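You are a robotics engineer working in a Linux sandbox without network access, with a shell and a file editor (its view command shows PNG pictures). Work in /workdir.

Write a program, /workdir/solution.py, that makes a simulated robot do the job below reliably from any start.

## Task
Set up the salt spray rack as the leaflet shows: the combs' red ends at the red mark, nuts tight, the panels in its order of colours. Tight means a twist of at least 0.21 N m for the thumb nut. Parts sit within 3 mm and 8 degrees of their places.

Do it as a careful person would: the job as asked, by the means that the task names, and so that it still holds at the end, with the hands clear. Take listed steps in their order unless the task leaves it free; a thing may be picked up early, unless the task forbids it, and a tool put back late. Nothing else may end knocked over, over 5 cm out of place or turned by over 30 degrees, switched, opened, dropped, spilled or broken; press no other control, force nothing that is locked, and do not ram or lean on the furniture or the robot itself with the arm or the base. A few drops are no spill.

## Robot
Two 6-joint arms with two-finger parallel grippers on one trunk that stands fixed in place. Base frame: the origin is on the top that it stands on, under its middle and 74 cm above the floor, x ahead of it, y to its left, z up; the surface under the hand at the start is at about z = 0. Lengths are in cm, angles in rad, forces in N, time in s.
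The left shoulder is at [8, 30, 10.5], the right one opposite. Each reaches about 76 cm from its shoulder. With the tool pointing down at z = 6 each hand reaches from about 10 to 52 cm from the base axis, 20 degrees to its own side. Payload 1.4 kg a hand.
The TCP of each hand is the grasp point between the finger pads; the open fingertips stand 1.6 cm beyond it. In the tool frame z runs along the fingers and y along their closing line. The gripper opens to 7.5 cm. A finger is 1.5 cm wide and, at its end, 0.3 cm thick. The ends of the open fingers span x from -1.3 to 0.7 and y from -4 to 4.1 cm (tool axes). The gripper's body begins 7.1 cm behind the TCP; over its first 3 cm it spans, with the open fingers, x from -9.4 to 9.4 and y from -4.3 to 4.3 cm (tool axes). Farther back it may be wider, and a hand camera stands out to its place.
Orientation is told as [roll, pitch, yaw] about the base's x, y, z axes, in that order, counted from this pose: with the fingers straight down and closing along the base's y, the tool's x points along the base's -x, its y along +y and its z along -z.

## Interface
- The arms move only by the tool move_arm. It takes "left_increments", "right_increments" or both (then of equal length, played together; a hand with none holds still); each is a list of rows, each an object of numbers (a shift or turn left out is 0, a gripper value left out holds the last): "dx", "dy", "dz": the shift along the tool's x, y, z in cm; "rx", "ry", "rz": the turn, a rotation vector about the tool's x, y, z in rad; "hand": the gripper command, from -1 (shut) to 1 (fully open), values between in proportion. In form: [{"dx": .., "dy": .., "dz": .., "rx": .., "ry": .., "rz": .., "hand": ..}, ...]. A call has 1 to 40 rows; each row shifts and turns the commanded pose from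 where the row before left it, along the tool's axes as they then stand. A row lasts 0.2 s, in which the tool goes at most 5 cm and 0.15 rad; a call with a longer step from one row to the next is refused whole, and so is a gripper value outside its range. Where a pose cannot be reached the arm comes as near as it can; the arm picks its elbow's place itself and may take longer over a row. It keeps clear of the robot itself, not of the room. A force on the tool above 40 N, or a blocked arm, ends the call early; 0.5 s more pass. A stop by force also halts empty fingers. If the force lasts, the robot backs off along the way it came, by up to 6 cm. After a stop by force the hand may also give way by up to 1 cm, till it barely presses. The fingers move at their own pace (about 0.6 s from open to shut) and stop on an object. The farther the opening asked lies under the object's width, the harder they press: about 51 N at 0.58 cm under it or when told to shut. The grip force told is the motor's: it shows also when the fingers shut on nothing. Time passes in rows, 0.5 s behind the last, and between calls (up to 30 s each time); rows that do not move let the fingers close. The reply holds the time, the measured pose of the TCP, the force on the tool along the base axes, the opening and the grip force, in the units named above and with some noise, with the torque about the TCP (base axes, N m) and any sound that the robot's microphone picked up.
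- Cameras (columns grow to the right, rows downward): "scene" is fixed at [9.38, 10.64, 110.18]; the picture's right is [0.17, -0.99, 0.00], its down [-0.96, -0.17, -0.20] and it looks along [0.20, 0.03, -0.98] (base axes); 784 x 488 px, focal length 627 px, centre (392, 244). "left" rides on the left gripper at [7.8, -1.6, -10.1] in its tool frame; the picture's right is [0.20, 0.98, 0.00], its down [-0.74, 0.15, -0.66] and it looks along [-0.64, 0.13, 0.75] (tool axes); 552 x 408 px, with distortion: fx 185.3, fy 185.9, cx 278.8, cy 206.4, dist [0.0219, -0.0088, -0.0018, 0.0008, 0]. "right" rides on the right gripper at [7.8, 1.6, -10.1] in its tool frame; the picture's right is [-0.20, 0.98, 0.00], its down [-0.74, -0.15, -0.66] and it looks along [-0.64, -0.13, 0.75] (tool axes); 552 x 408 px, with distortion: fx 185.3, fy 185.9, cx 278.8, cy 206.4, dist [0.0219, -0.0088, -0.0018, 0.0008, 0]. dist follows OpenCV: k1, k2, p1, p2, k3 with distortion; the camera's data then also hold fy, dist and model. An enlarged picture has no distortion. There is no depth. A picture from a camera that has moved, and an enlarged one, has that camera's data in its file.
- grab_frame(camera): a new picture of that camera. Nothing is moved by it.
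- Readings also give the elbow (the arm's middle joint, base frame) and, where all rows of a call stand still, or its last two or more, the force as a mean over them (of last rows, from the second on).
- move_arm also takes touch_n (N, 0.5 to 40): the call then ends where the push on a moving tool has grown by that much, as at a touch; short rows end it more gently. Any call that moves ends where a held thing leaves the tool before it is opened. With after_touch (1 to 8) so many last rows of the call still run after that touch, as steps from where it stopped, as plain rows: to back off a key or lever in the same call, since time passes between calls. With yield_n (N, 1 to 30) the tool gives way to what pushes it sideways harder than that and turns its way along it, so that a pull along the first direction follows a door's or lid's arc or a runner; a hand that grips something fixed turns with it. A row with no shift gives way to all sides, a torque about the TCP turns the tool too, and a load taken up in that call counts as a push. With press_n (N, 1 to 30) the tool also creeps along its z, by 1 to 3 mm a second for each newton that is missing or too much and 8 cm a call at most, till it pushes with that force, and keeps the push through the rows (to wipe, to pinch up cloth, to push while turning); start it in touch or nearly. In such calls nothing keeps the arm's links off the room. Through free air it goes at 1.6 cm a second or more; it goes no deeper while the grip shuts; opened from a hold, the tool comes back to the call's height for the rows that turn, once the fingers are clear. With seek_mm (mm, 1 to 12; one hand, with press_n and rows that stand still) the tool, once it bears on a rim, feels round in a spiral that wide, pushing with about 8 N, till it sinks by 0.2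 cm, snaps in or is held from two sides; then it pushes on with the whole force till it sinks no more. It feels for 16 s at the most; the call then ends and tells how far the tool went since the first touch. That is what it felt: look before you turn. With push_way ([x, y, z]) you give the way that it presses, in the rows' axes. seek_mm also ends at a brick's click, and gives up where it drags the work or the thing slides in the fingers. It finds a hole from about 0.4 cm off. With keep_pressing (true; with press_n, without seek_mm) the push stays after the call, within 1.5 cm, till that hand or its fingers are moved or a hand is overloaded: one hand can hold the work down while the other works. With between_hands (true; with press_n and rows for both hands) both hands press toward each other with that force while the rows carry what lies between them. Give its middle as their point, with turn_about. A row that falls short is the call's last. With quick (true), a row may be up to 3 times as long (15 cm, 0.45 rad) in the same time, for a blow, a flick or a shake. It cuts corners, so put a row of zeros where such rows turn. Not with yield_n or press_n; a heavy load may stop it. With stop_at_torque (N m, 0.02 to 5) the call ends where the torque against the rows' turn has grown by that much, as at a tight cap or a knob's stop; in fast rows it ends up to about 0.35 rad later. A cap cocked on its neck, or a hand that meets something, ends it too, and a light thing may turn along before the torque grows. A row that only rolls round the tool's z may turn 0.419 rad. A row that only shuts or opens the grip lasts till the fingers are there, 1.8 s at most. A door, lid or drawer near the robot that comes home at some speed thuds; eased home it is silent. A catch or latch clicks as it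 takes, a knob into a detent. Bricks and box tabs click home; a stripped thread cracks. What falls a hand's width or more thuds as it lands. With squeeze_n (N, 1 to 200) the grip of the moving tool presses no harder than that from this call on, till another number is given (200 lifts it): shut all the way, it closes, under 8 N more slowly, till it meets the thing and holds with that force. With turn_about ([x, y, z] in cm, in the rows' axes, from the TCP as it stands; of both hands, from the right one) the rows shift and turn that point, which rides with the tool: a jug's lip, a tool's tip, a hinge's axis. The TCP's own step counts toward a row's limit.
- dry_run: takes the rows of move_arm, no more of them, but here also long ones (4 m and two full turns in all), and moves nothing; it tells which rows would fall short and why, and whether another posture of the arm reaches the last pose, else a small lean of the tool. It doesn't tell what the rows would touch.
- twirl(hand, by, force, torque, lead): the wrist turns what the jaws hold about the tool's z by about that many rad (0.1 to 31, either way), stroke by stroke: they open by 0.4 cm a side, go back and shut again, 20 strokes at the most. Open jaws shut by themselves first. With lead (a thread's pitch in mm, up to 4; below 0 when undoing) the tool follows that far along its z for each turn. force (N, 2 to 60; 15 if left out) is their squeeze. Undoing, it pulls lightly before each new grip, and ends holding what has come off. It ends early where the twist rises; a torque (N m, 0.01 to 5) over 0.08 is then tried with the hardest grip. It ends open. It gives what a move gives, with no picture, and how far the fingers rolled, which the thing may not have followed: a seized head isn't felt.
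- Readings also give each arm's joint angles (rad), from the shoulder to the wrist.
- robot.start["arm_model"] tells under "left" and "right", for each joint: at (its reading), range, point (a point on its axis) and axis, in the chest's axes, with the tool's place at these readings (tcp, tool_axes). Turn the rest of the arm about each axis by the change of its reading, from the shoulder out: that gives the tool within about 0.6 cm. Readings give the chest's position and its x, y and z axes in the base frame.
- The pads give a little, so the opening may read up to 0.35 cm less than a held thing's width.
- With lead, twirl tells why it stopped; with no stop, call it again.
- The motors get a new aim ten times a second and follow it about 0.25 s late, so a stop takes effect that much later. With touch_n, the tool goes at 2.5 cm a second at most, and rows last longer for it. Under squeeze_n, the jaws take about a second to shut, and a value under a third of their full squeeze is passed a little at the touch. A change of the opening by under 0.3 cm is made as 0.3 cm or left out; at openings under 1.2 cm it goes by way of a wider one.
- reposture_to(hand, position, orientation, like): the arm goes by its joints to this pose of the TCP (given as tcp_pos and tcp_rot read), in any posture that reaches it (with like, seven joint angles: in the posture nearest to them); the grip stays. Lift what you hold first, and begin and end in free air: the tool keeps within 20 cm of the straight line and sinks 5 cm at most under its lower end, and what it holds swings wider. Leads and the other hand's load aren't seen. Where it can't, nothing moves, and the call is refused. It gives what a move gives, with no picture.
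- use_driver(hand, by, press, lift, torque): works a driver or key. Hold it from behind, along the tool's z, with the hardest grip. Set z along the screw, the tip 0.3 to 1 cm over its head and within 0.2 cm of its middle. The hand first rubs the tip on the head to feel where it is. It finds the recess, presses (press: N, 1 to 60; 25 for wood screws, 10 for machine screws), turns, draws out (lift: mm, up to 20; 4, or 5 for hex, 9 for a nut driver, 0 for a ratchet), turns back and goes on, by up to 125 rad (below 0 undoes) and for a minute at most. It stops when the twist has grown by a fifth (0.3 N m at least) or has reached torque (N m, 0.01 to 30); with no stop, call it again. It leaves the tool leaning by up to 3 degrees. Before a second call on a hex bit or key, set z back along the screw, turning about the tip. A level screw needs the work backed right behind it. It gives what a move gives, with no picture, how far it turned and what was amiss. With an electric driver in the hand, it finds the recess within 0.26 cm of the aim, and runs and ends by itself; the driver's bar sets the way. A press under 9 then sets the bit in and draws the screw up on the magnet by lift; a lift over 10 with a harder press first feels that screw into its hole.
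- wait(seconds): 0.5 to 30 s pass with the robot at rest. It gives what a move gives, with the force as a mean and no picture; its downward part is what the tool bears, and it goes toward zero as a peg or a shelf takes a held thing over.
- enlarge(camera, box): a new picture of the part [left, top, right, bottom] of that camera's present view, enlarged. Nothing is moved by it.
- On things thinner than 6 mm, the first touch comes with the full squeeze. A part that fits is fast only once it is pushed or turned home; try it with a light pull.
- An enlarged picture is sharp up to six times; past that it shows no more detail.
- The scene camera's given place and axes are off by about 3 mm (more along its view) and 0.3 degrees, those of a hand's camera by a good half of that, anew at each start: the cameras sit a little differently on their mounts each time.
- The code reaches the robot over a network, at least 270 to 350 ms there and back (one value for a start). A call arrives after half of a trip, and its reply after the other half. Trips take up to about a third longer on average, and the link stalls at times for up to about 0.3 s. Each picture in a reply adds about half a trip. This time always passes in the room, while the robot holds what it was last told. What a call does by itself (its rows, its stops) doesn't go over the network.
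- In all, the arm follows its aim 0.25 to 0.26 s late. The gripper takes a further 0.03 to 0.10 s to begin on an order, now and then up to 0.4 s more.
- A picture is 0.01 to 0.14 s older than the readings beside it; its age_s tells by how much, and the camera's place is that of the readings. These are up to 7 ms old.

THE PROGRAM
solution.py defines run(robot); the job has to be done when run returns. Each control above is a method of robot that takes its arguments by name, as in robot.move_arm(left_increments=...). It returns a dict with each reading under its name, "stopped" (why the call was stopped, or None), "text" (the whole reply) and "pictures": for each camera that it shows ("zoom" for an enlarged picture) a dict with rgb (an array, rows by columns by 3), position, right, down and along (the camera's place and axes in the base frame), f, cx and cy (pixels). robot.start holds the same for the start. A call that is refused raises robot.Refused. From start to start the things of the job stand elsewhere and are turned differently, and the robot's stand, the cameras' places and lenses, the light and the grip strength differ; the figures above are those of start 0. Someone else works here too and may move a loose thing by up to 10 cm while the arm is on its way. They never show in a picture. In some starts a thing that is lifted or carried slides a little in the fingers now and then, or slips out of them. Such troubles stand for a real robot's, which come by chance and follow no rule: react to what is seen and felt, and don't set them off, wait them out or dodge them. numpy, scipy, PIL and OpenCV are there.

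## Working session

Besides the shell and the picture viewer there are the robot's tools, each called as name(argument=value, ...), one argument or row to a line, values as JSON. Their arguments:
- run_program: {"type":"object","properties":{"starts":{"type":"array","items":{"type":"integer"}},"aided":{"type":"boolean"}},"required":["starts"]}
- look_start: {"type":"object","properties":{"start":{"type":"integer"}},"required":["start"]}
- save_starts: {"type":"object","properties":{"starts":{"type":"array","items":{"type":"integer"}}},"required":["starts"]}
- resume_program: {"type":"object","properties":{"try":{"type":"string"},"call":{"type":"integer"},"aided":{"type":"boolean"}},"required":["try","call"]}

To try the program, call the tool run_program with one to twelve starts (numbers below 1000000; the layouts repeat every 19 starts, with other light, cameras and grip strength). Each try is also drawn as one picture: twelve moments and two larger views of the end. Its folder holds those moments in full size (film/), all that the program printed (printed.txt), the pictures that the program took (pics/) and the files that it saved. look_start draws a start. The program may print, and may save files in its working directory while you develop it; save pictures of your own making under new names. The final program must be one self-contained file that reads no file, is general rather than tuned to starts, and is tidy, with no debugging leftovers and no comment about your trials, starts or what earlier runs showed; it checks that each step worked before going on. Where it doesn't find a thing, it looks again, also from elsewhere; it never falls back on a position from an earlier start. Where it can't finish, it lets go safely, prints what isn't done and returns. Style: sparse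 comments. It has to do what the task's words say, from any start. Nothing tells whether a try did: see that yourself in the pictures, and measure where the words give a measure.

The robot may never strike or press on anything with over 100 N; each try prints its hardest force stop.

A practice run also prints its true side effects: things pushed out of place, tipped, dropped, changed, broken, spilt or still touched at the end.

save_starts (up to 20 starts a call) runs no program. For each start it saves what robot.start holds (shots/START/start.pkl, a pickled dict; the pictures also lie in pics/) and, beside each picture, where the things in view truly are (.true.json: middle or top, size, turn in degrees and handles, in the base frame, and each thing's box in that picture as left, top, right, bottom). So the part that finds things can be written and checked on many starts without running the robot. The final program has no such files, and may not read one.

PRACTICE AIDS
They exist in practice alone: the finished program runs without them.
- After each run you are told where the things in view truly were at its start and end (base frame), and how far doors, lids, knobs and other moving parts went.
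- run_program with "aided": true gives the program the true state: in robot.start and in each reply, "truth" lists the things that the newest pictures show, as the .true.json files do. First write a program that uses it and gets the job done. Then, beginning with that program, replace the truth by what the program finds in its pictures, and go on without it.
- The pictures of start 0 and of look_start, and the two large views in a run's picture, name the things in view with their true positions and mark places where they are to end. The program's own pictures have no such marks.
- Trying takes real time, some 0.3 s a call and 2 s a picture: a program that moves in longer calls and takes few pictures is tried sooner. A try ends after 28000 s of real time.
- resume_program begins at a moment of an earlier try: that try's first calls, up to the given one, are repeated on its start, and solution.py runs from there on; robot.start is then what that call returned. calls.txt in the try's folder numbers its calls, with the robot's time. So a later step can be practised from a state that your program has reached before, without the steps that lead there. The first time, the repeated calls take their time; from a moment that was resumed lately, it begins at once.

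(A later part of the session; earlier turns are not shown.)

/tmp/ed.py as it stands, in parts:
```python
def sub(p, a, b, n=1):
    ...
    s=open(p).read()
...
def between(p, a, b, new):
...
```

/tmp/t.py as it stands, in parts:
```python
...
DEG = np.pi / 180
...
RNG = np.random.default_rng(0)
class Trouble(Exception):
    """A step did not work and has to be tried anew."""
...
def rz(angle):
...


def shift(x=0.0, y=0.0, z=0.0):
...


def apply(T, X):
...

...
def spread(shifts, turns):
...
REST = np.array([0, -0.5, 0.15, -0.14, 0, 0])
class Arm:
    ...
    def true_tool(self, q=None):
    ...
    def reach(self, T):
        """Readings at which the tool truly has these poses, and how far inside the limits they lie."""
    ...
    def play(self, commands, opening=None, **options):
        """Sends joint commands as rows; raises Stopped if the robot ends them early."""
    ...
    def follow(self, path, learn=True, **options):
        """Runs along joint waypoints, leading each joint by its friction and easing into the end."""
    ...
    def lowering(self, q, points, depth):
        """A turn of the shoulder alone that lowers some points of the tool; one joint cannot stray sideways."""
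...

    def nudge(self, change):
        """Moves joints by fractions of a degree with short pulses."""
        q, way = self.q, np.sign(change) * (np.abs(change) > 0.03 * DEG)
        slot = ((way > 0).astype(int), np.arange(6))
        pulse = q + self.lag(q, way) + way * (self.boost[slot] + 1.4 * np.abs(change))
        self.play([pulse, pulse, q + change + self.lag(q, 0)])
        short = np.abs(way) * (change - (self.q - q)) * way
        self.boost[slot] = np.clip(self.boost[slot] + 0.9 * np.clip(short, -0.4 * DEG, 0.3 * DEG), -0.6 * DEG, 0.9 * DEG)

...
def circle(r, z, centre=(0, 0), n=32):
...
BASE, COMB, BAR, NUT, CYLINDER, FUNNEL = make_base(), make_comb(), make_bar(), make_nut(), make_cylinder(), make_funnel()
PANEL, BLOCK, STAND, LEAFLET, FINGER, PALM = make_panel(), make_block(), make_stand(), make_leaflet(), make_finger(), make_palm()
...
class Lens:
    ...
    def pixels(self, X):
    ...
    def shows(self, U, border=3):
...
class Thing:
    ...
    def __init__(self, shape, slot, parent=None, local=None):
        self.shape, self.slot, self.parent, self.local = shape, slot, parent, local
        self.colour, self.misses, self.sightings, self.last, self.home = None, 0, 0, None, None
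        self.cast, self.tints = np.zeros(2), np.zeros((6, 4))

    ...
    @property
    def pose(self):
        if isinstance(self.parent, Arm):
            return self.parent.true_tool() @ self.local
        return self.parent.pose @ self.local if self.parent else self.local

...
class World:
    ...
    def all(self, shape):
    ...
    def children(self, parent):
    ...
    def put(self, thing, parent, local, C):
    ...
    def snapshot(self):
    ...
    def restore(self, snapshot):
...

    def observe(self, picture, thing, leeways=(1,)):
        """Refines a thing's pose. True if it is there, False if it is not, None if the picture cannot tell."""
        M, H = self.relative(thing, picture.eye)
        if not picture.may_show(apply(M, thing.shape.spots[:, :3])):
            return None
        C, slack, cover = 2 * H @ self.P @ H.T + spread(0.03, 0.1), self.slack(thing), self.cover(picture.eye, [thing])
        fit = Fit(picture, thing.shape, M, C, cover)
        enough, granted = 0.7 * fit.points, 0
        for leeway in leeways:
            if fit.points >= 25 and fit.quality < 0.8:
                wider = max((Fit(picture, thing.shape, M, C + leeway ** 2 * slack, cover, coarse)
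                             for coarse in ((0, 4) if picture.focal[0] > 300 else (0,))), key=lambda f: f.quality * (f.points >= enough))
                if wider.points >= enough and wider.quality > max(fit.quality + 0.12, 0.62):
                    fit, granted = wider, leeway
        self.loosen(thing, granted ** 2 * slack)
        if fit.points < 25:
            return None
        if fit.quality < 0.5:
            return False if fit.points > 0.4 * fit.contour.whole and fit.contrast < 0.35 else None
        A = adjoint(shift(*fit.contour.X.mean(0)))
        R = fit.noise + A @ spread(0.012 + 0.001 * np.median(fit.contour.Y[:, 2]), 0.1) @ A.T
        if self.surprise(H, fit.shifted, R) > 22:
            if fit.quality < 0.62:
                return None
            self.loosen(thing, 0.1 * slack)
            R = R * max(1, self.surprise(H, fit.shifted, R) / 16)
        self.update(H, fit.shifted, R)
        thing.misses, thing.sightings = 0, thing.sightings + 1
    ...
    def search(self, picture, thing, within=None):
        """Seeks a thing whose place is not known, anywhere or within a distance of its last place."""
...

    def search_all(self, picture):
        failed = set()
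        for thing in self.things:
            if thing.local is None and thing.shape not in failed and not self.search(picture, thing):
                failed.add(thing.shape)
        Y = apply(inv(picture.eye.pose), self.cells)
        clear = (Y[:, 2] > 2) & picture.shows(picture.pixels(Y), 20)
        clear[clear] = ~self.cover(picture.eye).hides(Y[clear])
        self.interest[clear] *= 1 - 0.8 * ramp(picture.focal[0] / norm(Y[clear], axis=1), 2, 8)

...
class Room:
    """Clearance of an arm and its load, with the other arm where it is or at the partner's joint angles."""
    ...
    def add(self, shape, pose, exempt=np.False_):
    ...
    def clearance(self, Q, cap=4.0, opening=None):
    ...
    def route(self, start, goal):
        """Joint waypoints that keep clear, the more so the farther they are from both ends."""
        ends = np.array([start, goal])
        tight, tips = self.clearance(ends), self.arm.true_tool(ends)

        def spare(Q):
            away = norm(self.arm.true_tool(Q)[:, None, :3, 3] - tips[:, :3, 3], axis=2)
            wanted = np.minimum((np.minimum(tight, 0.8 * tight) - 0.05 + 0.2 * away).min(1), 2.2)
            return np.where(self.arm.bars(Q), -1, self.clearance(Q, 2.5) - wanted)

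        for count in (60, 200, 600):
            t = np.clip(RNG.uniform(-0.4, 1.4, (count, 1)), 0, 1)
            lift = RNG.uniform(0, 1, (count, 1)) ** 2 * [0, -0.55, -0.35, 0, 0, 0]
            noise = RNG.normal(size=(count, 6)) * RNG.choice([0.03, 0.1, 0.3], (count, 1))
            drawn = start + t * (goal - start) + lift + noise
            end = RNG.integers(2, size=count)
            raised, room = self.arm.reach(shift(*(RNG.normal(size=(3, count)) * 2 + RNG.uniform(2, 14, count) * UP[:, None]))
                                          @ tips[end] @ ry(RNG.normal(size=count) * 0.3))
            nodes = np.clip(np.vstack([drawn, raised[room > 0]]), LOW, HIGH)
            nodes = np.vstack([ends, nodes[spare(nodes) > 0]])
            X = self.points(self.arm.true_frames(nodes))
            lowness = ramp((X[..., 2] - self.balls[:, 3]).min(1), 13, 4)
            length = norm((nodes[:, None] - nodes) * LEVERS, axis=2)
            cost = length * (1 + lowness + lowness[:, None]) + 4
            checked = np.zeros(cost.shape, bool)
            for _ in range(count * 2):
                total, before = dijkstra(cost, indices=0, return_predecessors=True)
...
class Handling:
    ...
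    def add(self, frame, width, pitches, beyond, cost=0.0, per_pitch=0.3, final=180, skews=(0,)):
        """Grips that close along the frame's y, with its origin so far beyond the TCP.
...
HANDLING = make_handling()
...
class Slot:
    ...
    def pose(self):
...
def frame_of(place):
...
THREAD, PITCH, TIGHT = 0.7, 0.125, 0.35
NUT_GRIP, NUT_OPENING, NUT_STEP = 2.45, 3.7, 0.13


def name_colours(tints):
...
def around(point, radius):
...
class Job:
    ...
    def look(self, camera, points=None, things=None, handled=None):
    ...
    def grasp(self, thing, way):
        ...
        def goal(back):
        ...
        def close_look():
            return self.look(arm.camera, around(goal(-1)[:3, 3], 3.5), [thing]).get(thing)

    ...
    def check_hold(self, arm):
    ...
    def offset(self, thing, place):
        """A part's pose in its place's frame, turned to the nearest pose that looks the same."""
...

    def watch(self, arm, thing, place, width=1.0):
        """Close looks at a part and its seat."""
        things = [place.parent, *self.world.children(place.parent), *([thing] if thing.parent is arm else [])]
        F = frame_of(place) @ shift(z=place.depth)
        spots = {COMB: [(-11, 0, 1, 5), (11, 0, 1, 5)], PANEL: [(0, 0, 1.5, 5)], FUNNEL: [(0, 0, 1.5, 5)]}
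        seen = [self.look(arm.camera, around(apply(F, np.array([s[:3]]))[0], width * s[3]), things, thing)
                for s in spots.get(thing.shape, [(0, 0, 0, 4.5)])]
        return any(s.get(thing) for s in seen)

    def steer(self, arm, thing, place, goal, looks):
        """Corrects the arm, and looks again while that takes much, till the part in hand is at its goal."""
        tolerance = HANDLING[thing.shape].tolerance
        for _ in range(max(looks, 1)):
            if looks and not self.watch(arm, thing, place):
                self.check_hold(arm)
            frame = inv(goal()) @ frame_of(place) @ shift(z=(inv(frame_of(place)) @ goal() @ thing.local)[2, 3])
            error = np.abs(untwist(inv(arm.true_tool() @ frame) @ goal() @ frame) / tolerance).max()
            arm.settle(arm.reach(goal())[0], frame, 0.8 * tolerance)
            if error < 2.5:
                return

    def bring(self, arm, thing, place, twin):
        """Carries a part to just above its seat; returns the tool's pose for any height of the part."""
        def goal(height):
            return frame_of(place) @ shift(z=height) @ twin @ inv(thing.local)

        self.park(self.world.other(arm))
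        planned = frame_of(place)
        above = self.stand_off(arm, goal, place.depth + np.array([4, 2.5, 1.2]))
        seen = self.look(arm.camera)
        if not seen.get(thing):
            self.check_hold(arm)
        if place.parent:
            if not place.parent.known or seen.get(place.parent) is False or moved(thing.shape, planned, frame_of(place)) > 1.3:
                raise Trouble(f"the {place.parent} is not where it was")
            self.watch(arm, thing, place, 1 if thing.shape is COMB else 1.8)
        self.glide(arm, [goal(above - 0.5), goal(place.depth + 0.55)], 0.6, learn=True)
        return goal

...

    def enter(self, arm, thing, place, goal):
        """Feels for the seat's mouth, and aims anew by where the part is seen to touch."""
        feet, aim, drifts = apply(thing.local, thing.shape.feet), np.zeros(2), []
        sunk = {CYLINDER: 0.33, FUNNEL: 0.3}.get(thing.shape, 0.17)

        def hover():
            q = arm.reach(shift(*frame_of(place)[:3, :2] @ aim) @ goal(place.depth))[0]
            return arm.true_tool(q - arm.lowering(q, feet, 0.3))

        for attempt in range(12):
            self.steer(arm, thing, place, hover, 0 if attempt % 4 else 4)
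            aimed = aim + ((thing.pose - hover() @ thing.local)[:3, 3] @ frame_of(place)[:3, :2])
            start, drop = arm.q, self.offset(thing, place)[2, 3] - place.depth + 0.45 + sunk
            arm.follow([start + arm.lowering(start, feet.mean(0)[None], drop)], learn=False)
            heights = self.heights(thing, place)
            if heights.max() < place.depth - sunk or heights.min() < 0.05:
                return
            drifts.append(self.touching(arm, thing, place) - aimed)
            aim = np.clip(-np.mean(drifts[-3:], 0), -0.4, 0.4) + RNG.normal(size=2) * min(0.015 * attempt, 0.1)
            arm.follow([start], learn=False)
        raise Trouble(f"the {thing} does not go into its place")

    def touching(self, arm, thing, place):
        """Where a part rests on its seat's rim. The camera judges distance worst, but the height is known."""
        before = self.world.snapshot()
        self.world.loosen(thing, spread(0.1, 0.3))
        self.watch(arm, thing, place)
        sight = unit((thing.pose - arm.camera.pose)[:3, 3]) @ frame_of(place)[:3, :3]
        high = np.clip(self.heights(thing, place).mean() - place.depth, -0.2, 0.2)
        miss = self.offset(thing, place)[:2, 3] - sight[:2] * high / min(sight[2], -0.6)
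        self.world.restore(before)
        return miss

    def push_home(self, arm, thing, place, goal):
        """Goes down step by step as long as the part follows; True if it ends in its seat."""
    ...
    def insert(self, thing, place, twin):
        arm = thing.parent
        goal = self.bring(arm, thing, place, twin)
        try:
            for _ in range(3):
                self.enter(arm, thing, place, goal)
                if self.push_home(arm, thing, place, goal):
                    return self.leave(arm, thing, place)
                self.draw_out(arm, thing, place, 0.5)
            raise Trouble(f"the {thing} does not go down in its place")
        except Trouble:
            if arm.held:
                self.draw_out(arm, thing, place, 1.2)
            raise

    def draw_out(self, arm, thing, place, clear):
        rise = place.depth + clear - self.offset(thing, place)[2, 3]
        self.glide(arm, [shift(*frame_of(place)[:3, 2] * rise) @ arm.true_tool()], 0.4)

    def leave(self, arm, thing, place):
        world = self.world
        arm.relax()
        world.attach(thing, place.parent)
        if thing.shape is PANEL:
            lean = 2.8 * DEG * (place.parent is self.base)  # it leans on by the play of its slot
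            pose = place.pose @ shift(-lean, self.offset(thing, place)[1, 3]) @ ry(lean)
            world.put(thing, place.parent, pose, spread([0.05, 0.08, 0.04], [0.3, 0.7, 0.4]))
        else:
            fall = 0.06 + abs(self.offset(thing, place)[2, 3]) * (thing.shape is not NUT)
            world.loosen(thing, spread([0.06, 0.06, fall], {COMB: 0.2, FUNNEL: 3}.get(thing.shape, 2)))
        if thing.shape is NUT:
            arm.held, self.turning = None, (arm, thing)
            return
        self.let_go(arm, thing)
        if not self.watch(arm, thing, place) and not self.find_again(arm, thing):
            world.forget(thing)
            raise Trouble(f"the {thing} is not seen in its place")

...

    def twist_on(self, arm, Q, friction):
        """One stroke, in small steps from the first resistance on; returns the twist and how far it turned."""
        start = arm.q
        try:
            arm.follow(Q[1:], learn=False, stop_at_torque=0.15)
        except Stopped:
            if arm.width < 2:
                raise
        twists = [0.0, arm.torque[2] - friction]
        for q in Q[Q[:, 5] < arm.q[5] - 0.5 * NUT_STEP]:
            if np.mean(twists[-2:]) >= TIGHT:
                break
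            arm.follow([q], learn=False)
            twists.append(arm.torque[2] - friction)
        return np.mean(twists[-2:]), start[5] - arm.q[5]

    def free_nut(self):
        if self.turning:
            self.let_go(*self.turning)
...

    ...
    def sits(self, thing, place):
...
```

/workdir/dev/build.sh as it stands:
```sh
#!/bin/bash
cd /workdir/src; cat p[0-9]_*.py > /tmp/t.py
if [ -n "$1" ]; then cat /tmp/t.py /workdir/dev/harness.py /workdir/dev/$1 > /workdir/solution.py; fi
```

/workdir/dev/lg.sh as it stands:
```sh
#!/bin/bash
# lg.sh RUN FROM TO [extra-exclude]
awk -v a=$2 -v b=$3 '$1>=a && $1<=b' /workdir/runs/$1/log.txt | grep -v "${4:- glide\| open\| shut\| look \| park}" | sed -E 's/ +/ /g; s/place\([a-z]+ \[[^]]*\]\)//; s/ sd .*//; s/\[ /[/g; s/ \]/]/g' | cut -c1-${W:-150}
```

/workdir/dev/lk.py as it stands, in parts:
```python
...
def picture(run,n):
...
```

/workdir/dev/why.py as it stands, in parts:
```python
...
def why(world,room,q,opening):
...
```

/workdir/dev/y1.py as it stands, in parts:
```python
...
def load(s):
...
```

```bash
cd /workdir/dev; W=170 ./lg.sh 037_start26 2290 2345 'xxxx' | head -70; W=170 ./lg.sh 037_start36 1425 1445 'xxxx' | head -30; python ins.py 034 | cut -c1-220 | head -60
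```

```text
2290 3239s shut 15 -> 5.72
2292 3242s glide right [32.02 -41.64 6.04] [-14. 24. 6. -13. -6. 67.]
2292 3242s check_hold right
2292 3242s find_again right funnel3
2293 3242s plan funnel3 [2.01 way(0.0 right f21 t0 o0.0) [[0. 0. 0.]]]
2293 3242s insert* funnel3  [0. 0. 0.]
2293 3242s bring right funnel3  [0. 0. 0.]
2293 3242s park left
2295 3249s travel right [26.85 -17. 22.99] [54. -33. 24. -33. -40. -37.]
2296 3249s look right {leaflet0:True funnel3:True cylinder5:True cylinder6:True}
2297 3249s look right zoom {cylinder5:True cylinder6:True funnel3:True}
2297 3249s = watch True [-0.03 0.11 8.66] [1.31 0.74 -0.]
2299 3254s glide right [26.88 -17.11 19.66] [54. -35. 32. -39. -40. -37.]
2299 3254s enter right funnel3  .
2300 3254s look right zoom {cylinder5:True funnel3:True}
2300 3254s = watch True [0.08 0.09 5.11] [1.02 -0.09 0.]
2302 3258s settle 0.55
2304 3260s touch -0.53 [-0.03 -0.07 3.86] [-1.11 -1.45 0.] aim [0. 0.] [0. -0.06]
2304 3260s push_home right funnel3  .
2306 3262s glide right [26.85 -16.91 17.68] [54. -36. 37. -42. -39. -38.]
2307 3264s glide right [26.84 -16.96 16.58] [54. -37. 40. -44. -39. -38.]
2309 3267s glide right [26.83 -16.93 14.99] [54. -37. 44. -48. -39. -38.]
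2310 3269s glide right [27.03 -16.68 14.78] [54. -37. 45. -49. -39. -38.]
2311 3269s look right zoom {cylinder5:True silver panel17:True funnel3:True}
2311 3269s = watch True [-0.51 0.15 0.16] [-0.01 1.43 -0.]
2311 3269s leave right funnel3 
2312 3271s let_go right funnel3
2313 3272s open 8.62 -> 7.50
2315 3276s glide right [24.06 -16.61 16.77] [64. -38. 39. -36. -45. -49.]
2316 3276s look right zoom {funnel3:True cylinder5:True red panel14:True silver panel17:True}
2316 3276s = watch True [-0.18 0.02 0.1] [-1.75 0.6 0.]
2316 3276s deliver* [funnel4] 
2316 3276s plan funnel4 [8.51 way(2.9 right f11 t19 o7.5) [place(None [19.62 -50.64 0.]) [0. 0. 0.33]]]
2316 3276s pick* funnel4 way(2.9 right f11 t19 o7.5)
2316 3276s park left
2316 3276s grasp funnel4 way(2.9 right f11 t19 o7.5)
2317 3278s open 7.50 -> 7.50
2317 3278s travel TROUBLE no clear way for the right arm
2317 3278s grasp TROUBLE no clear way for the right arm
2317 3278s pick TROUBLE no clear way for the right arm
2317 3278s recover
2317 3278s plan funnel4 [8.51 way(2.8 right f11 t19 o7.5) [place(None [18.8 -53.16 0.]) [0. 0. 0.33]]]
2317 3278s pick* funnel4 way(2.8 right f11 t19 o7.5)
2317 3278s park left
2317 3278s grasp funnel4 way(2.8 right f11 t19 o7.5)
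2318 3295s open 7.50 -> 7.50
2318 3295s travel TROUBLE no clear way for the right arm
2318 3295s grasp TROUBLE no clear way for the right arm
2318 3295s pick TROUBLE no clear way for the right arm
2318 3295s recover
2318 3295s plan funnel4 [9.54 way(3.1 right f11 t19 o7.5) [place(None [33.46 -39.97 0.]) [0. 0. 0.33]]]
2318 3295s pick* funnel4 way(3.1 right f11 t19 o7.5)
2318 3295s park left
2318 3295s grasp funnel4 way(3.1 right f11 t19 o7.5)
2319 3314s open 7.50 -> 7.50
2319 3314s travel TROUBLE no clear way for the right arm
2319 3314s grasp TROUBLE no clear way for the right arm
2319 3314s pick TROUBLE no clear way for the right arm
2319 3314s recover
2319 3314s plan funnel4 [10.35 way(3.0 right f11 t19 o7.5) [place(None [12.54 7.11 0.]) [0. 0. 0.33]]]
2319 3314s pick* funnel4 way(3.0 right f11 t19 o7.5)
2319 3314s park left
2319 3314s grasp funnel4 way(3.0 right f11 t19 o7.5)
2320 3332s open 7.50 -> 7.50
2320 3332s travel TROUBLE no clear way for the right arm
2320 3332s grasp TROUBLE no clear way for the right arm
2320 3332s pick TROUBLE no clear way for the right arm
2320 3332s recover
2320 3332s plan funnel4 [12.20 way(3.5 right f11 t19 o7.5) [place(None [44.13 -27.66 0.]) [0. 0. 0.33]]]
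2320 3332s pick* funnel4 way(3.5 right f11 t19 o7.5)
1425 1918s glide left [23.16 29. 10.48] [-23. -19. 36. -21. 26. 25.]
1426 1919s glide left [23.17 29.27 9.73] [-22. -19. 37. -22. 26. 24.]
1426 1919s line_up left red panel14  .
1427 1919s look left zoom {base1:True comb7:True comb8:True nut9:True bar12:True blue panel15:True gold panel19:True red panel14:True}
1427 1919s = watch True [0.01 -0.14 0.4] [-0.23 0.15 -0.14]
1428 1922s settle 0.61
1429 1922s look left zoom {base1:True comb7:True comb8:True nut9:True bar12:True blue panel15:True gold panel19:True red panel14:True}
1429 1922s = watch True [-0. -0.07 0.42] [0.21 0.41 -0.3]
1431 1926s leave left red panel14 
1432 1927s let_go left red panel14
1433 1928s open 1.45 -> 1.44
1435 1931s glide left [22.27 27.88 12.11] [-28. -17. 31. -14. 27. 30.]
1436 1931s look left zoom {base1:True comb7:True comb8:True nut9:True bar12:True red panel14:True blue panel15:True gold panel19:True}
1436 1931s = watch True [-0.05 -0.18 0.01] [-0.28 2.13 -0.05]
1436 1931s plan silver panel17 [1.71 way(0.3 left f207 t1 o2.2) [[0. 0. 0.]]]
1436 1931s deliver* [silver panel17] 
1436 1931s plan silver panel17 [1.69 way(0.2 left f207 t1 o2.2) [[0. 0. 0.]]]
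1436 1931s pick* silver panel17 way(0.2 left f207 t1 o2.2)
1436 1931s park right
1436 1931s grasp silver panel17 way(0.2 left f207 t1 o2.2)
1437 1934s open 2.20 -> 2.15
1437 1934s travel TROUBLE no clear way for the left arm
1437 1934s grasp TROUBLE no clear way for the left arm
1437 1934s pick TROUBLE no clear way for the left arm
1437 1934s recover
1437 1934s plan silver panel17 [1.52 way(0.1 left f207 t1 o2.2) [[0. 0. 0.]]]
1437 1934s pick* silver panel17 way(0.1 left f207 t1 o2.2)
1437 1934s park right
1437 1934s grasp silver panel17 way(0.1 left f207 t1 o2.2)
1438 1942s open 2.20 -> 2.15
034_start19 com1 com1 hand | 154 216
034_start20 com1 com1 set_ bar1 bar1 set_ pick!@258 nut1 T17 nut1 T10 greP6+3+2!@947 greP1+2@1237 blaP!@1333 blaP1 blaP1 pick!@1442 | 1453 2188
034_start21 com1 com1 bar1 bar1 nut1+1+1@206 T14 nut1 T10 greP1 blaP1 bluP1 golP1 redP1 silP1 cyl12!@1247 cyl4 cyl12!@1429 cyl12!@1520 cyl12!@1622 set_ cyl1 fun1 fun1 bluP1 | 1943 2749
034_start22 pick!@46 com1 com1 bar1 pick!@211 pick!@223 pick!@235 pick!@242 pick!@249 pick!@256 pick!@267 pick!@278 | 278 403
034_start23 com1 com1 bar1 bar1 nut1 T15 nut1 T10 greP1 blaP1 bluP1 bluP1 golP1 redP1 silP1 cyl4 cyl12!@1382 cyl12!@1523 cyl1 fun1 fun5+4+1!@1730 fun1+1+2!@1812 fun1+4+2!@1858 fun2 fun1 | 2008 2844
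034_start25 com1 com1 bar1 bar1 nut1 T16 set_ nut1 T10 greP1 blaP1 bluP1 golP1 redP1 silP1 cyl1 cyl1!@1215 cyl!@1241 cyl!@1246 set_ cyl!@1256 cyl!@1261 set_ cyl!@1271 cyl!@1276 | 1280 1902
034_start27 com12!@48 com12!@221 com12!@454 com5@683 set_ com1 pick!@923 bar1 bar1+1+4!@976 set_ pick!@1201 pick!@1220 bar1!@1240 set_ | 1296 1613
034_start28 com1 com1 bar1 bar1 nut1 T25 nut1 T10 greP1 blaP1 bluP1 golP1 redP1 silP1 cyl12!@1382 cyl1 cyl1 fun1 fun1 | 1677 2333
034_start29 com1+1@40 com1+1@105 bar1 bar1 nut1 T11 pick!@844 nut4 T10 blaP1 golP1 silP1+1+1!@1292 silP1+1+1!@1393 silP1+1+1!@1526 silP1+1+1!@1631 silP1+1+1!@1706 silP1+1+1!@1778 silP1+1+1!@1838 silP1+1+12!@1895 | 2277 2
034_start31 com1 com4 bar1 bar1 nut1 T12 pick!@574 nut1 T10 greP1 blaP1 bluP1 golP1 silP1+1+1!@1320 silP1+2+1!@1419 silP1+1+1!@1549 silP1+1+1!@1675 silP1+1+1!@1843 silP1+1+1!@2006 silP1+1+1!@2169 silP1+1+1!@2338 | 2462 3
034_start32 com1 com1 bar1 bar1 nut1 T10 nut1 T10 golP1 silP1+1+1!@1200 silP1+1+1!@1255 silP1+1+1!@1308 silP1+1+1!@1360 silP1+1+1!@1409 silP1+1+1!@1467 silP1+1+1!@1519 silP2+1+1!@1569 silP1+1+1!@1755 | 1829 2434
034_start35 com1 com1 set_ bar1 bar1+1@244 nut1 T10 pick!@717 set_ nut12!@761 nut1 T10 pick!@1129 | 1140 1616
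```

```bash
cd /workdir/dev; cat pk.py; cat why.py | head -30; cat ed.py; ls ../runs/037_start26/st | grep job | sort -V | tail -8
```

```text
import pickle,io
def registry(ns):
    R={k:v for k,v in ns.items() if isinstance(v,(type,ns['Shape'])) and (not isinstance(v,type) or k in('Arm','Thing','World','Lens','Job','Place','Way','Picture','Shape','Cover','Slot'))}
    return R
def dump(obj,f,ns,robot=None):
    R={id(v):k for k,v in registry(ns).items()}
    if robot is not None: R[id(robot)]='robot'
    class P(pickle.Pickler):
        def persistent_id(s,o): return R.get(id(o))
        def reducer_override(s,o):
            if isinstance(o,tuple) and hasattr(o,'_fields'): return type(o),tuple(o)
            return NotImplemented
    with open(f,'wb') as h: P(h,protocol=4).dump(obj)
def load(f,ns,robot=None):
    R=registry(ns); R['robot']=robot
    class U(pickle.Unpickler):
        def persistent_load(s,k): return R[k]
    return U(open(f,'rb')).load()
from viz import *
def why(world,room,q,opening):
    X=room.points(room.arm.true_frames(q[None]),opening); r=room.balls[:,3]; out={}
    h=X[...,2]-r; h=(h+np.abs(room.finger)*np.interp(h,(0.05,0.2,1.2),(0,0.7,0)))[0]; out[f'table@{room.balls[h.argmin(),:3].round(1).tolist()}']=h.min()
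    keep=room.solids
    for t in [None]+world.known():
        room.solids=[]; room.add(FIXTURES if t is None else t.shape,np.eye(4) if t is None else t.pose)
        g=[room.gaps(X[:,i:i+1],r[i:i+1],3.0)[0] for i in range(len(r))]; i=int(np.argmin(g))
        if g[i]<1: out[f'{t.shape.name if t else "fix"}{world.things.index(t) if t else ""}@{room.balls[i,:3].round(1).tolist()}L{room.balls[i,4]:.0f}']=g[i]
    room.solids=keep
    out['own']=room.own_gap(q,opening)[0]
    return {k:round(float(v),2) for k,v in sorted(out.items(),key=lambda kv:kv[1]) if v<0.6}
def explain(pl,arm,pose,costs,lift,gap,n=3,grips=None):
    h=pl.handling; fam=np.flatnonzero(np.isfinite(costs)); poses=pose@h.twins; grips=pl.grips if grips is None else grips
    q,cost=strain(arm,poses[:,None]@grips[fam],lift); j,i=np.nonzero(np.isfinite(cost))
    if not len(i): print('   ',arm.name,'none reachable'); return
    op=np.minimum(h.spans[fam[i]]+gap,OPEN)
    C=np.array([pl.rooms[arm].clearance(Q[j,i],1.5,op) for Q in q])
    for k in np.argsort(-C.min(0))[:n]:
        s=C[:,k].argmin(); T=arm.true_tool(q[s,j[k],i[k]])
        print('     ',arm.name,'fam',fam[i[k]],'clear',C[:,k],'q',(q[s,j[k],i[k]]/DEG).round(),'z',T[:3,2],why(pl.world,pl.rooms[arm],q[s,j[k],i[k]],op[k]))
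def sub(p, a, b, n=1):
    p='/workdir/src/'+[f for f in __import__('os').listdir('/workdir/src') if f.startswith(p)][0]
    s=open(p).read()
    assert s.count(a)>=1, ('missing', a[:60])
    assert n==0 or s.count(a)==n, ('count', s.count(a), a[:60])
    open(p,'w').write(s.replace(a,b))
def between(p, a, b, new):
    p='/workdir/src/'+[f for f in __import__('os').listdir('/workdir/src') if f.startswith(p)][0]
    s=open(p).read()
    i=s.index(a); j=s.index(b,i+1) if b else len(s)
    open(p,'w').write(s[:i]+new+s[j:])
job2318.pkl
job2319.pkl
job2320.pkl
job2337.pkl
job2348.pkl
job2361.pkl
job2385.pkl
job2397.pkl
```

```bash
cd /workdir/dev; export OMP_NUM_THREADS=1 OPENBLAS_NUM_THREADS=1; head -20 viz.py; cat > y9.py <<'E'
from why import *
import sys,time
run,n,ti,fam,tw,ai,op=sys.argv[1],int(sys.argv[2]),*map(int,sys.argv[3:7]),float(sys.argv[7])
job=pk.load(f'/workdir/runs/{run}/st/job{n}.pkl',globals()); w=job.world; arm=job.arms[ai]; thing=w.things[ti]; h=HANDLING[thing.shape]
arm.width=op
room=Room(w,arm)
print('start',room.clearance(arm.q),why(w,room,arm.q,op),(arm.q/DEG).round())
for b in (7,5,3.5):
    q,r=arm.reach(thing.pose@h.twins[tw]@h.approaches[fam]@shift(z=-b)); print(b,r,room.clearance(q),why(w,room,q,op),(q/DEG).round())
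    for name,(s,g) in dict(whole=(arm.q,q),out=(arm.q,REST),into=(REST,q)).items():
        t=time.time()
        try: print('  ',name,len(room.route(s,g)),time.time()-t)
        except Trouble: print('  ',name,'FAIL',time.time()-t)
    if r>0.01: break
E
./build.sh; python y9.py 037_start26 2317 4 11 19 1 7.5; python y9.py 037_start36 1437 17 207 1 0 2.2
```

```text
import sys; sys.path.insert(0,'/tmp')
from t import *
import t as TT
import pickle,time,glob
np.set_printoptions(precision=2,suppress=True,linewidth=200)
NAMES={'rack base':'base','slotted comb':'comb','clamp bar':'bar','thumb nut':'nut','fog cylinder':'cylinder','fog funnel':'funnel','funnel stand':'stand','panel block':'block'}
def middle(t):
    V=apply(t.pose,np.vstack(t.shape.corners)); return (V.max(0)+V.min(0))/2
def overlay(w,p,k=1.5,things=None):
    im=cv2.resize(p.rgb,None,fx=k,fy=k,interpolation=cv2.INTER_CUBIC)
    for t in things or w.known():
        c=Contour(p,t.shape,inv(p.eye.pose)@t.pose,w.cover(p.eye,[t]))
        for u in c.U: im[int(u[1]*k),int(u[0]*k)]=(255,0,255)
    return im
def tile(ims,cols,name='s',width=None):
    if width: ims=[cv2.resize(i,(width,int(width*i.shape[0]/i.shape[1])),interpolation=cv2.INTER_AREA) for i in ims]
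    H=max(i.shape[0] for i in ims); W=max(i.shape[1] for i in ims)
    g=[np.pad(i,((0,H-i.shape[0]),(0,W-i.shape[1]),(0,0))) for i in ims]
    while len(g)%cols: g.append(g[0]*0)
    cv2.imwrite(f'/workdir/view/{name}.png',np.vstack([np.hstack(g[i:i+cols]) for i in range(0,len(g),cols)])[:,:,::-1])Traceback (most recent call last):
  File "/workdir/dev/y9.py", line 4, in <module>
    job=pk.load(f'/workdir/runs/{run}/st/job{n}.pkl',globals()); w=job.world; arm=job.arms[ai]; thing=w.things[ti]; h=HANDLING[thing.shape]
        ^^
NameError: name 'pk' is not defined
Traceback (most recent call last):
  File "/workdir/dev/y9.py", line 4, in <module>
    job=pk.load(f'/workdir/runs/{run}/st/job{n}.pkl',globals()); w=job.world; arm=job.arms[ai]; thing=w.things[ti]; h=HANDLING[thing.shape]
        ^^
NameError: name 'pk' is not defined
```

```bash
cd /workdir/dev; export OMP_NUM_THREADS=1 OPENBLAS_NUM_THREADS=1; sed -i 's/^import sys,time/import sys,time,pk/' y9.py; python y9.py 037_start26 2317 4 11 19 1 7.5; python y9.py 037_start36 1437 17 207 1 0 2.2
```

```text
start [1.28] {} [ 64. -38.  39. -36. -45. -49.]
7 0.4175613347629907 [0.46] {'panel16@[0.0, 0.0, 6.0]L1': 0.46} [-45.  39. -27. -38. -30. -69.]
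   whole 5 2.183840274810791
   out 3 0.03377819061279297
   into 3 7.518328666687012
start [0.94] {} [-27. -17.  31. -14.  27.  30.]
7 0.14707914746429213 [2.99] {} [ 57.  -1.   9. -14.  -4. -56.]
   whole FAIL 13.374157428741455
   out 3 1.0040066242218018
   into 2 0.012417316436767578
```

```bash
cd /workdir/dev; export OMP_NUM_THREADS=1 OPENBLAS_NUM_THREADS=1; cat > /tmp/a.py <<'E'
from ed import *
sub('p5','''            wanted = np.minimum((np.minimum(tight, 0.8 * tight) - 0.05 + 0.2 * away).min(1), 2.2)''',
'''            wanted = np.minimum((np.minimum(tight, 0.8 * tight) - 0.05 + slope * away).min(1), 1 + 6 * slope)''')
sub('p5','''        for count in (60, 200, 600):''','''        backs = self.arm.reach(tips[:, None] @ shift(z=-np.array([2.0, 5, 9])))
        for count, slope in ((60, 0.2), (200, 0.2), (120, 0.1), (200, 0.06), (500, 0.04)):''')
sub('p5','''np.vstack([drawn, raised[room > 0]])''','''np.vstack([drawn, raised[room > 0], backs[0][backs[1] > 0], REST])''')
E
python /tmp/a.py; ./build.sh; for i in 1 2; do python y9.py 037_start26 2317 4 11 19 1 7.5; python y9.py 037_start36 1437 17 207 1 0 2.2; done; sed -n 215,284p ../src/p3*
```

```text
start [1.28] {} [ 64. -38.  39. -36. -45. -49.]
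7 0.4175613347629907 [0.46] {'panel16@[0.0, 0.0, 6.0]L1': 0.46} [-45.  39. -27. -38. -30. -69.]
   whole 5 2.155064821243286
   out 3 0.03735923767089844
   into 3 1.4653558731079102
start [0.94] {} [-27. -17.  31. -14.  27.  30.]
7 0.14707914746429213 [2.99] {} [ 57.  -1.   9. -14.  -4. -56.]
   whole 3 2.260511875152588
   out 3 1.7665822505950928
   into 2 0.013337135314941406
start [1.28] {} [ 64. -38.  39. -36. -45. -49.]
7 0.4175613347629907 [0.46] {'panel16@[0.0, 0.0, 6.0]L1': 0.46} [-45.  39. -27. -38. -30. -69.]
   whole 5 2.093989610671997
   out 3 0.03778076171875
   into 3 1.4579241275787354
start [0.94] {} [-27. -17.  31. -14.  27.  30.]
7 0.14707914746429213 [2.99] {} [ 57.  -1.   9. -14.  -4. -56.]
   whole 3 2.3380157947540283
   out 3 1.8802099227905273
   into 2 0.013868570327758789
                strength = picture.steps(c.U, c.N, 7, scale, c.colour)
                noise = 0.35 ** 2 + (0.015 * picture.focal[0] / scale / np.median(c.Y[:, 2])) ** 2
                d = np.r_[self.best_start(strength, J[:, :6], C, total[:6]), 0] if window == 2.5 else np.zeros(7)
                for _ in range(4):
                    offset, weight = nearest_steps(strength, J @ d, window)
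                    weight = weight / (1 + ((offset - J @ d) / (0.5 * window)) ** 2)
                    W = J.T * weight * min(1, 40 / max(weight.sum(), 1)) / noise
                    d = np.linalg.solve(W @ J + prior + blur, W @ offset - prior @ total)
            total[:6] += d[:6]
            self.M = self.M @ twist(d[:6])
        self.contour, self.points = c, len(c.X)
        miss = offset - J @ d
        self.met = (np.abs(miss) < 1) & (weight > 0.1)
        self.quality = self.met.mean()
        coloured = c.colour > 0
        if coloured.sum() > 5:
            inside, outside = (picture.sample(picture.maps, c.colour, c.U + k * c.N) for k in (2, -2))
            self.contrast = (inside - outside)[coloured].mean()
        noise = inv(W @ J + 0.01 * prior + blur)
        self.noise = noise[:6, :6]
        self.shifted = untwist(inv(M) @ self.M) + (noise @ (W @ miss - 0.01 * prior @ total - blur @ d))[:6]

    @staticmethod
    def best_start(strength, J, C, total):
        """Tries many small twists, so that the fit does not settle on a neighbouring line."""
        root = np.linalg.cholesky(inv(inv(C) + J.T @ J / (len(J) * 1.5)))
        used = RNG.permutation(len(J))[:300]
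        gain = np.sqrt(strength[used] / (strength[used] + 0.1))
        D, rows = np.vstack([np.zeros(6), RNG.normal(size=(900, 6)) @ root.T]), np.arange(len(used))
        for scale in (0.6, 0.35, 0.2, 0.1):
            smooth = gaussian_filter1d(gain, 3 * scale, axis=1)
            j = np.clip(np.rint(D @ J[used].T * 2).astype(int) + gain.shape[1] // 2, 0, gain.shape[1] - 1)
            cost = 0.003 * (((D + total) @ inv(C)) * (D + total)).sum(1) - smooth[rows, j].mean(1)
            best = D[np.argsort(cost)[:12]]
            D = np.vstack([best, np.repeat(best, 25, 0) + RNG.normal(size=(300, 6)) @ root.T * scale])
        return best[0]


def candidates(picture, camera, shape, rest, cover, allowed):
    """Likely poses of a shape that rests on the table, best first."""
    anchor = apply(rest, shape.anchor[None])[0]
    rows, cols = np.nonzero(picture.maps[shape.colour, ::2, ::2] > 0.5)
    rays = np.c_[(np.c_[cols, rows] * 2 + 0.5 - picture.centre) / picture.focal, np.ones(len(rows))]
    fall = rays @ camera[2, :3]
    rays = (rays * ((anchor[2] - camera[2, 3]) / np.minimum(fall, -1e-6))[:, None])[fall < -0.1]
    seeds = apply(camera, rays)
    keep = allowed(seeds)
    cell = 0.5 if shape.colour in (RED, ORANGE, YELLOW, BLUE) else 1.0
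    _, first = np.unique(np.rint(seeds[keep, :2] / cell), axis=0, return_index=True)
    seeds, rays = seeds[keep][first], rays[keep][first]
    seeds = RNG.permutation(seeds[~cover.hides(rays)])[:700] if len(seeds) else seeds
    if not len(seeds):
        return []
    upright = shape.round and abs(rest[2, 2]) > 0.99
    yaws = np.zeros(1) if upright else np.arange(0, 2 * np.pi, shape.pitch)
    turned = rz(yaws) @ shift(-anchor[0], -anchor[1]) @ rest
    spots = apply(turned, shape.spots[:, :3]) @ camera[:3, :3]
    origins = apply(inv(camera), seeds * [1, 1, 0])
    colour, weight = shape.spots[:, 3].astype(int), shape.spots[:, 4]
    score = np.zeros((len(seeds), len(yaws)))
    for i, origin in enumerate(origins):
        U = picture.pixels(spots + origin)
        score[i] = np.where(picture.shows(U, 0), picture.sample(picture.maps, colour, U), 0.3) @ weight
    found = []
    while len(found) < 5 and score.max() > 0.4:
        i, j = np.unravel_index(score.argmax(), score.shape)
        found.append((score[i, j], shift(*seeds[i, :2]) @ turned[j]))
        score[np.ix_(norm(seeds - seeds[i], axis=1) < 2.5, np.cos(yaws - yaws[j]) > 0.9)] = 0
    return found
```

```bash
cd /workdir/dev; python ins.py 037 | cut -c1-330; for s in 24 26 36; do grep -h "stroke" ../runs/037_start$s/log.txt | awk '{printf "%s:%s/%s%s ", $1,$2,$5,$6}'; echo; done; cat fin.py
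```

```text
037_start24 com1 com1 bar1 bar1 nut1 T18 nut1 T10 greP1 blaP1 bluP1 golP1 silP1 redP1 redP1 cyl4 cyl1 fun1 fun1+1@1490 | 1545 2223
037_start26 com1 com1+1+5!@92 com2+1+1!@275 com3+1@372 bar1 bar1 set_ bar2 nut1+1+1!@624 nut1+1+1!@680 nut1 T10 nut1 T19 greP1 blaP1 blaP1 golP1 silP1 redP1 redP1 bluP3 bluP1 cyl2 cyl1 cyl7@2191 fun1 pick!@2317 pick!@2318 pick!@2319 pick!@2320 set_ fun1 | 2397 3488
037_start36 com12!@42 com1 com1 bar1 bar1 nut1 T17 nut1 T10 greP1 blaP1 bluP1 golP1 redP1 pick!@1437 silP1 cyl8@1489 pick!@1570 pick!@1575 set_ cyl2 | 1776 2368
216:315s/[0.032.05] 223:333s/[0.022.06] 230:352s/[0.022.06] 237:371s/[0.002.06] 244:388s/[0.002.05] 251:406s/[0.012.06] 260:427s/[0.022.06] 267:447s/[0.012.05] 305:494s/[0.022.00] 315:514s/[0.002.06] 323:535s/[0.022.06] 331:554s/[0.012.06] 339:574s/[0.012.05] 346:590s/[0.002.05] 353:607s/[0.002.06] 361:625s/[0.022.06] 368:642s/[0.022.06] 379:663s/[0.571.15] 498:812s/[0.023.72] 568:896s/[-0.023.73] 629:972s/[0.033.68] 699:1056s/[0.033.74] 768:1139s/[0.033.72] 838:1223s/[0.013.73] 910:1308s/[0.003.72] 919:1334s/[-0.013.77] 926:1358s/[0.013.77] 960:1403s/[0.401.59] 
814:1102s/[0.003.73] 887:1193s/[0.013.75] 956:1280s/[0.023.77] 1001:1344s/[0.013.74] 1074:1435s/[0.013.73] 1142:1520s/[0.013.73] 1213:1609s/[0.003.76] 1271:1684s/[0.033.73] 1338:1767s/[0.043.72] 1361:1800s/[0.380.80] 1417:1885s/[0.011.86] 1424:1903s/[0.011.86] 1445:1936s/[0.021.80] 1463:1964s/[0.011.81] 1488:1999s/[0.021.79] 1497:2020s/[0.011.86] 1505:2039s/[0.011.85] 1512:2059s/[0.031.85] 1519:2078s/[0.001.86] 1527:2099s/[-0.011.86] 1540:2121s/[0.011.81] 1549:2142s/[0.011.86] 1557:2160s/[0.001.86] 1564:2179s/[0.011.86] 1571:2196s/[0.001.85] 1579:2214s/[0.001.85] 1586:2231s/[-0.011.86] 1601:2256s/[0.111.79] 1619:2280s/[0.420.42] 
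379:472s/[-0.012.06] 385:491s/[0.002.06] 392:512s/[0.012.06] 400:533s/[0.002.08] 408:556s/[0.002.07] 415:573s/[0.012.06] 423:594s/[0.012.06] 430:612s/[0.002.08] 437:633s/[-0.012.07] 452:659s/[-0.002.02] 460:678s/[0.012.05] 466:695s/[0.002.07] 474:717s/[0.022.08] 481:735s/[0.012.06] 488:754s/[-0.012.08] 496:775s/[-0.112.02] 509:793s/[0.390.33] 620:927s/[-0.023.71] 691:1008s/[0.003.69] 759:1086s/[0.013.72] 831:1170s/[-0.003.72] 899:1248s/[0.033.70] 967:1327s/[0.013.71] 1036:1407s/[0.013.71] 1104:1486s/[0.003.72] 1169:1562s/[0.023.71] 1210:1612s/[0.421.83] 
from lk import *
for run in sys.argv[1:]:
    f=max(glob.glob(f'../runs/{run}/st/job*.pkl'),key=lambda f:int(f.split('job')[-1][:-4])); j=pk.load(f,vars(TT)); print(run,'base',j.base.pose[:3,3],np.arctan2(j.base.pose[1,0],j.base.pose[0,0])/DEG)
    for t,p in j.placed.items():
        if t.known: d=untwist(j.offset(t,p)); print('  ',t,d[:3],d[3:]/DEG,'middle',middle(t))
```

```bash
cd /workdir/dev; export OMP_NUM_THREADS=1 OPENBLAS_NUM_THREADS=1; cat > /tmp/a.py <<'E'
from ed import *
# lost things raise Trouble
sub('p4','''    def pose(self):
        if isinstance(self.parent, Arm):''','''    def pose(self):
        if self.local is None:
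            raise Trouble(f"the {self} is lost")
        if isinstance(self.parent, Arm):''')
sub('p4','self.last, self.home = None, 0, 0, None, None','self.last, self.home = None, 0, 0, None, (None, None)')
sub('p4','''        if fit.quality < 0.5:
            return False if fit.points > 0.4 * fit.contour.whole and fit.contrast < 0.35 else None''',
'''        if fit.quality < 0.5:
            in_view = picture.distortion is not None or picture.shows(picture.pixels(apply(M, thing.shape.spots[:, :3]))).mean() > 0.5
            return False if in_view and fit.points > 0.4 * fit.contour.whole and fit.contrast < 0.35 else None''')
sub('p4','''    def search_all(self, picture):
        failed = set()
        for thing in self.things:
            if thing.local is None and thing.shape not in failed and not self.search(picture, thing):
                failed.add(thing.shape)
''','''    def search_home(self, picture, thing):
        """Seeks a lost part in the slot or seat where it last stood."""
        (parent, local), before = thing.home, self.snapshot()
        if not isinstance(parent, Thing) or not parent.known or any(
                t.shape is thing.shape and norm((t.local - local)[:3, 3]) < 1 for t in self.children(parent)):
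            return False
        self.put(thing, parent, local, spread(0.1, 1.5))
        if self.observe(picture, thing, least=0.72):
            return True
        self.restore(before)
        return False

    def search_all(self, picture):
        failed = set()
        for thing in self.things:
            if thing.local is None and not self.search_home(picture, thing):
                if thing.shape not in failed and not self.search(picture, thing):
                    failed.add(thing.shape)
''')
sub('p4','def observe(self, picture, thing, leeways=(1,)):','def observe(self, picture, thing, leeways=(1,), least=0.5):')
sub('p4','        if fit.quality < 0.5:\n','        if fit.quality < least:\n')
# watch
between('p7','    def watch(self','    def steer(','''    def inside(self, thing, place):
        """Whether a part's underside has passed the rim of its seat."""
        heights = self.heights(thing, place)
        return heights.max() < place.depth - SUNK.get(thing.shape, 0.17) or heights.min() < 0.05

    def watch(self, arm, thing, place, width=1.0):
        """Close looks at a part and its seat."""
        things = [place.parent, *self.world.children(place.parent), *([thing] if thing.parent is arm else [])]
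        F = frame_of(place) @ shift(z=place.depth)
        spots = {COMB: [(-11, 0, 1, 5), (11, 0, 1, 5)], PANEL: [(0, 0, 1.5, 5)], FUNNEL: [(0, 0, 1.5, 5)]}
        frames = [around(apply(F, np.array([s[:3]]))[0], width * s[3]) for s in spots.get(thing.shape, [(0, 0, 0, 4.5)])]
        if thing.shape is CYLINDER:
            frames = [np.vstack([*frames, apply(thing.pose, circle(2.2, 10.5))])]
        seen = [self.look(arm.camera, frame, things, thing) for frame in frames]
        return any(s.get(thing) for s in seen)

''')
sub('p7','''                self.check_hold(arm)
            frame = inv(goal())''','''                self.check_hold(arm)
            if looks and self.inside(thing, place) and norm(self.offset(thing, place)[:2, 3]) < 0.25:
                return
            frame = inv(goal())''')
between('p7','    def enter(self','    def touching(','''    def enter(self, arm, thing, place, goal):
        """Feels for the seat's mouth, aims anew by where the part is seen to touch, and pushes it home."""
        aim, yaw, drifts, pushes = np.zeros(2), 0.0, [], []

        def hover():
            F = frame_of(place)
            q = arm.reach(F @ shift(*aim) @ rz(yaw) @ inv(F) @ goal(place.depth))[0]
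            return arm.true_tool(q - arm.lowering(q, apply(thing.local, thing.shape.feet), 0.3))

        for attempt in range(7 if thing.shape is COMB else 12):
            self.steer(arm, thing, place, hover, 4 * (attempt % 4 == 0 or attempt - 1 in pushes))
            start, aimed = arm.q, aim + ((thing.pose - hover() @ thing.local)[:3, 3] @ frame_of(place)[:3, :2])
            if not self.inside(thing, place):
                drop = self.offset(thing, place)[2, 3] - place.depth + 0.45 + SUNK.get(thing.shape, 0.17)
                arm.follow([start + arm.lowering(start, apply(thing.local, thing.shape.feet).mean(0)[None], drop)], learn=False)
            if thing.shape is COMB and not self.inside(thing, place):
                arm.wiggle(2 * DEG)
            if self.inside(thing, place):
                if self.push_home(arm, thing, place, goal):
                    return
                pushes.append(attempt)
                if len(pushes) > 3:
                    break
            drifts.append(self.touching(arm, thing, place) - aimed)
            scatter = RNG.normal(size=3) * min(0.015 * attempt + 0.03 * len(pushes), 0.1)
            aim, yaw = np.clip(-np.mean(drifts[-3:], 0), -0.4, 0.4) + scatter[:2], scatter[2] / 15
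            if attempt in pushes:
                self.draw_out(arm, thing, place, 0.5)
            else:
                arm.follow([start], learn=False)
        raise Trouble(f"the {thing} does not go into its place")

''')
sub('p7','''        high = np.clip(self.heights(thing, place).mean() - place.depth, -0.2, 0.2)
''','''        high = self.heights(thing, place).mean() - place.depth
        high = np.clip(high, -0.2, 0.2) * (high > -0.5)
''')
between('p7','        goal = self.bring(arm, thing, place, twin)\n        try:','    def draw_out','''        goal = self.bring(arm, thing, place, twin)
        try:
            self.enter(arm, thing, place, goal)
        except Trouble:
            self.draw_out(arm, thing, place, 1.2)
            raise
        self.leave(arm, thing, place)

''')
sub('p7','''        if thing.shape is NUT:
            arm.held, self.turning''','''        thing.home = (place.parent, thing.local)
        if thing.shape is NUT:
            arm.held, self.turning''')
sub('p7','''                raise Trouble(f"the {place.parent} is not where it was")
''','''                raise Trouble(f"the {place.parent} is not where it was")
            if any(self.sits(t, place) for t in self.world.all(thing.shape)):
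                raise Trouble(f"the place of the {thing} is taken")
''')
sub('p7','NUT_GRIP, NUT_OPENING, NUT_STEP = 2.45, 3.7, 0.13\n','NUT_GRIP, NUT_OPENING, NUT_STEP = 2.45, 3.7, 0.13\nSUNK = {CYLINDER: 0.33, FUNNEL: 0.3, NUT: 0.35}\n')
sub('p7','around(goal(-1)[:3, 3], 3.5), [thing]).get(thing)','around(goal(-1)[:3, 3], 3.5), [thing], thing.parent and thing).get(thing)')
sub('p1','''    def nudge(self, change):''','''    def wiggle(self, angle):
        self.play(self.command + np.outer([1, 1, -1, -1, -1, 0], np.eye(6)[5] * angle))

    def nudge(self, change):''')
between('p7','    def twist_on(','    def free_nut','''    def twist_on(self, arm, Q, friction):
        """One stroke, in small steps wherever the nut resists; returns the twist and how far it turned."""
        start, rest, twists, easy = arm.q, list(Q[1:]), [0.0], True
        while rest and np.mean(twists[-2:]) < TIGHT:
            try:
                arm.follow(rest if easy else rest[:1], learn=False, **(dict(stop_at_torque=0.15) if easy else {}))
                rest = [] if easy else rest[1:]
            except Stopped:
                if arm.width < 2 or not easy:
                    raise
                rest = [q for q in rest[1:] if q[5] < arm.q[5] - 0.5 * NUT_STEP]
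            twists.append(arm.torque[2] - friction)
            easy = not easy and max(twists[-2:]) < 0.07
        return np.mean(twists[-2:]), start[5] - arm.q[5]

''')
E
python /tmp/a.py; ./build.sh; cat harness.py | grep -n "enter" ; python -c "import sys; sys.path.insert(0,'/tmp'); import t"
```

```text
62:trace(Job, 'grasp check_hold let_go enter push_home draw_out bring leave recover look_at park line_up find_again seek_fallen')
68:    if f.f_code.co_name == 'enter': log(' touch %.2f' % (r.max() - a[1].depth), d[:3], d[3:] / DEG, 'aim', f.f_locals['aim'], f.f_locals['aimed'])
```

```bash
cd /workdir/runs; grep -l "" */log.txt | wc -l; grep -H "left the tool\|seek_fallen" 0[23]*/log.txt | cut -c1-170 | head -40; ls -d 0[23]* | tr '\n' ' '
```

```text
53
024_start13/log.txt: 363   754s  STOPPED move_arm stopped in row 17 (right hand): the held thing left the tool; the commanded pose is now the measured one
034_start20/log.txt:1442  2172s    STOPPED move_arm stopped in row 8 (left hand): the held thing left the tool; the commanded pose is now the measured one
034_start20/log.txt:1442  2172s    glide TROUBLE the left arm was stopped: stopped in row 8 (left hand): the held thing left the tool; the commanded pose is now the measu
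034_start20/log.txt:1442  2172s   pick TROUBLE the left arm was stopped: stopped in row 8 (left hand): the held thing left the tool; the commanded pose is now the measure
034_start22/log.txt:  46    76s    STOPPED move_arm stopped in row 8 (left hand): the held thing left the tool; the commanded pose is now the measured one
034_start22/log.txt:  46    76s    glide TROUBLE the left arm was stopped: stopped in row 8 (left hand): the held thing left the tool; the commanded pose is now the measu
034_start22/log.txt:  46    76s   pick TROUBLE the left arm was stopped: stopped in row 8 (left hand): the held thing left the tool; the commanded pose is now the measure
034_start35/log.txt:1129  1602s    STOPPED move_arm stopped in row 10 (left hand): the held thing left the tool; the commanded pose is now the measured one
034_start35/log.txt:1129  1602s    glide TROUBLE the left arm was stopped: stopped in row 10 (left hand): the held thing left the tool; the commanded pose is now the meas
034_start35/log.txt:1129  1602s   pick TROUBLE the left arm was stopped: stopped in row 10 (left hand): the held thing left the tool; the commanded pose is now the measur
020_start4 021_start13 022_start13 023_start13 024_start13 025_start13 026_start12 026_start13 026_start4 027_start0 027_start10 027_start13 027_start16 027_start4 027_start9 028_start10 029_start10 030_start10 031_start10 032_start4 033_start4 034_start19 034_start20 034_start21 034_start22 034_start23 034_start25 034_start27 034_start28 034_start29 034_start31 034_start32 034_start35 035_start0 036_start25 037_start24 037_start26 037_start36 038_start26 039_start26 
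```

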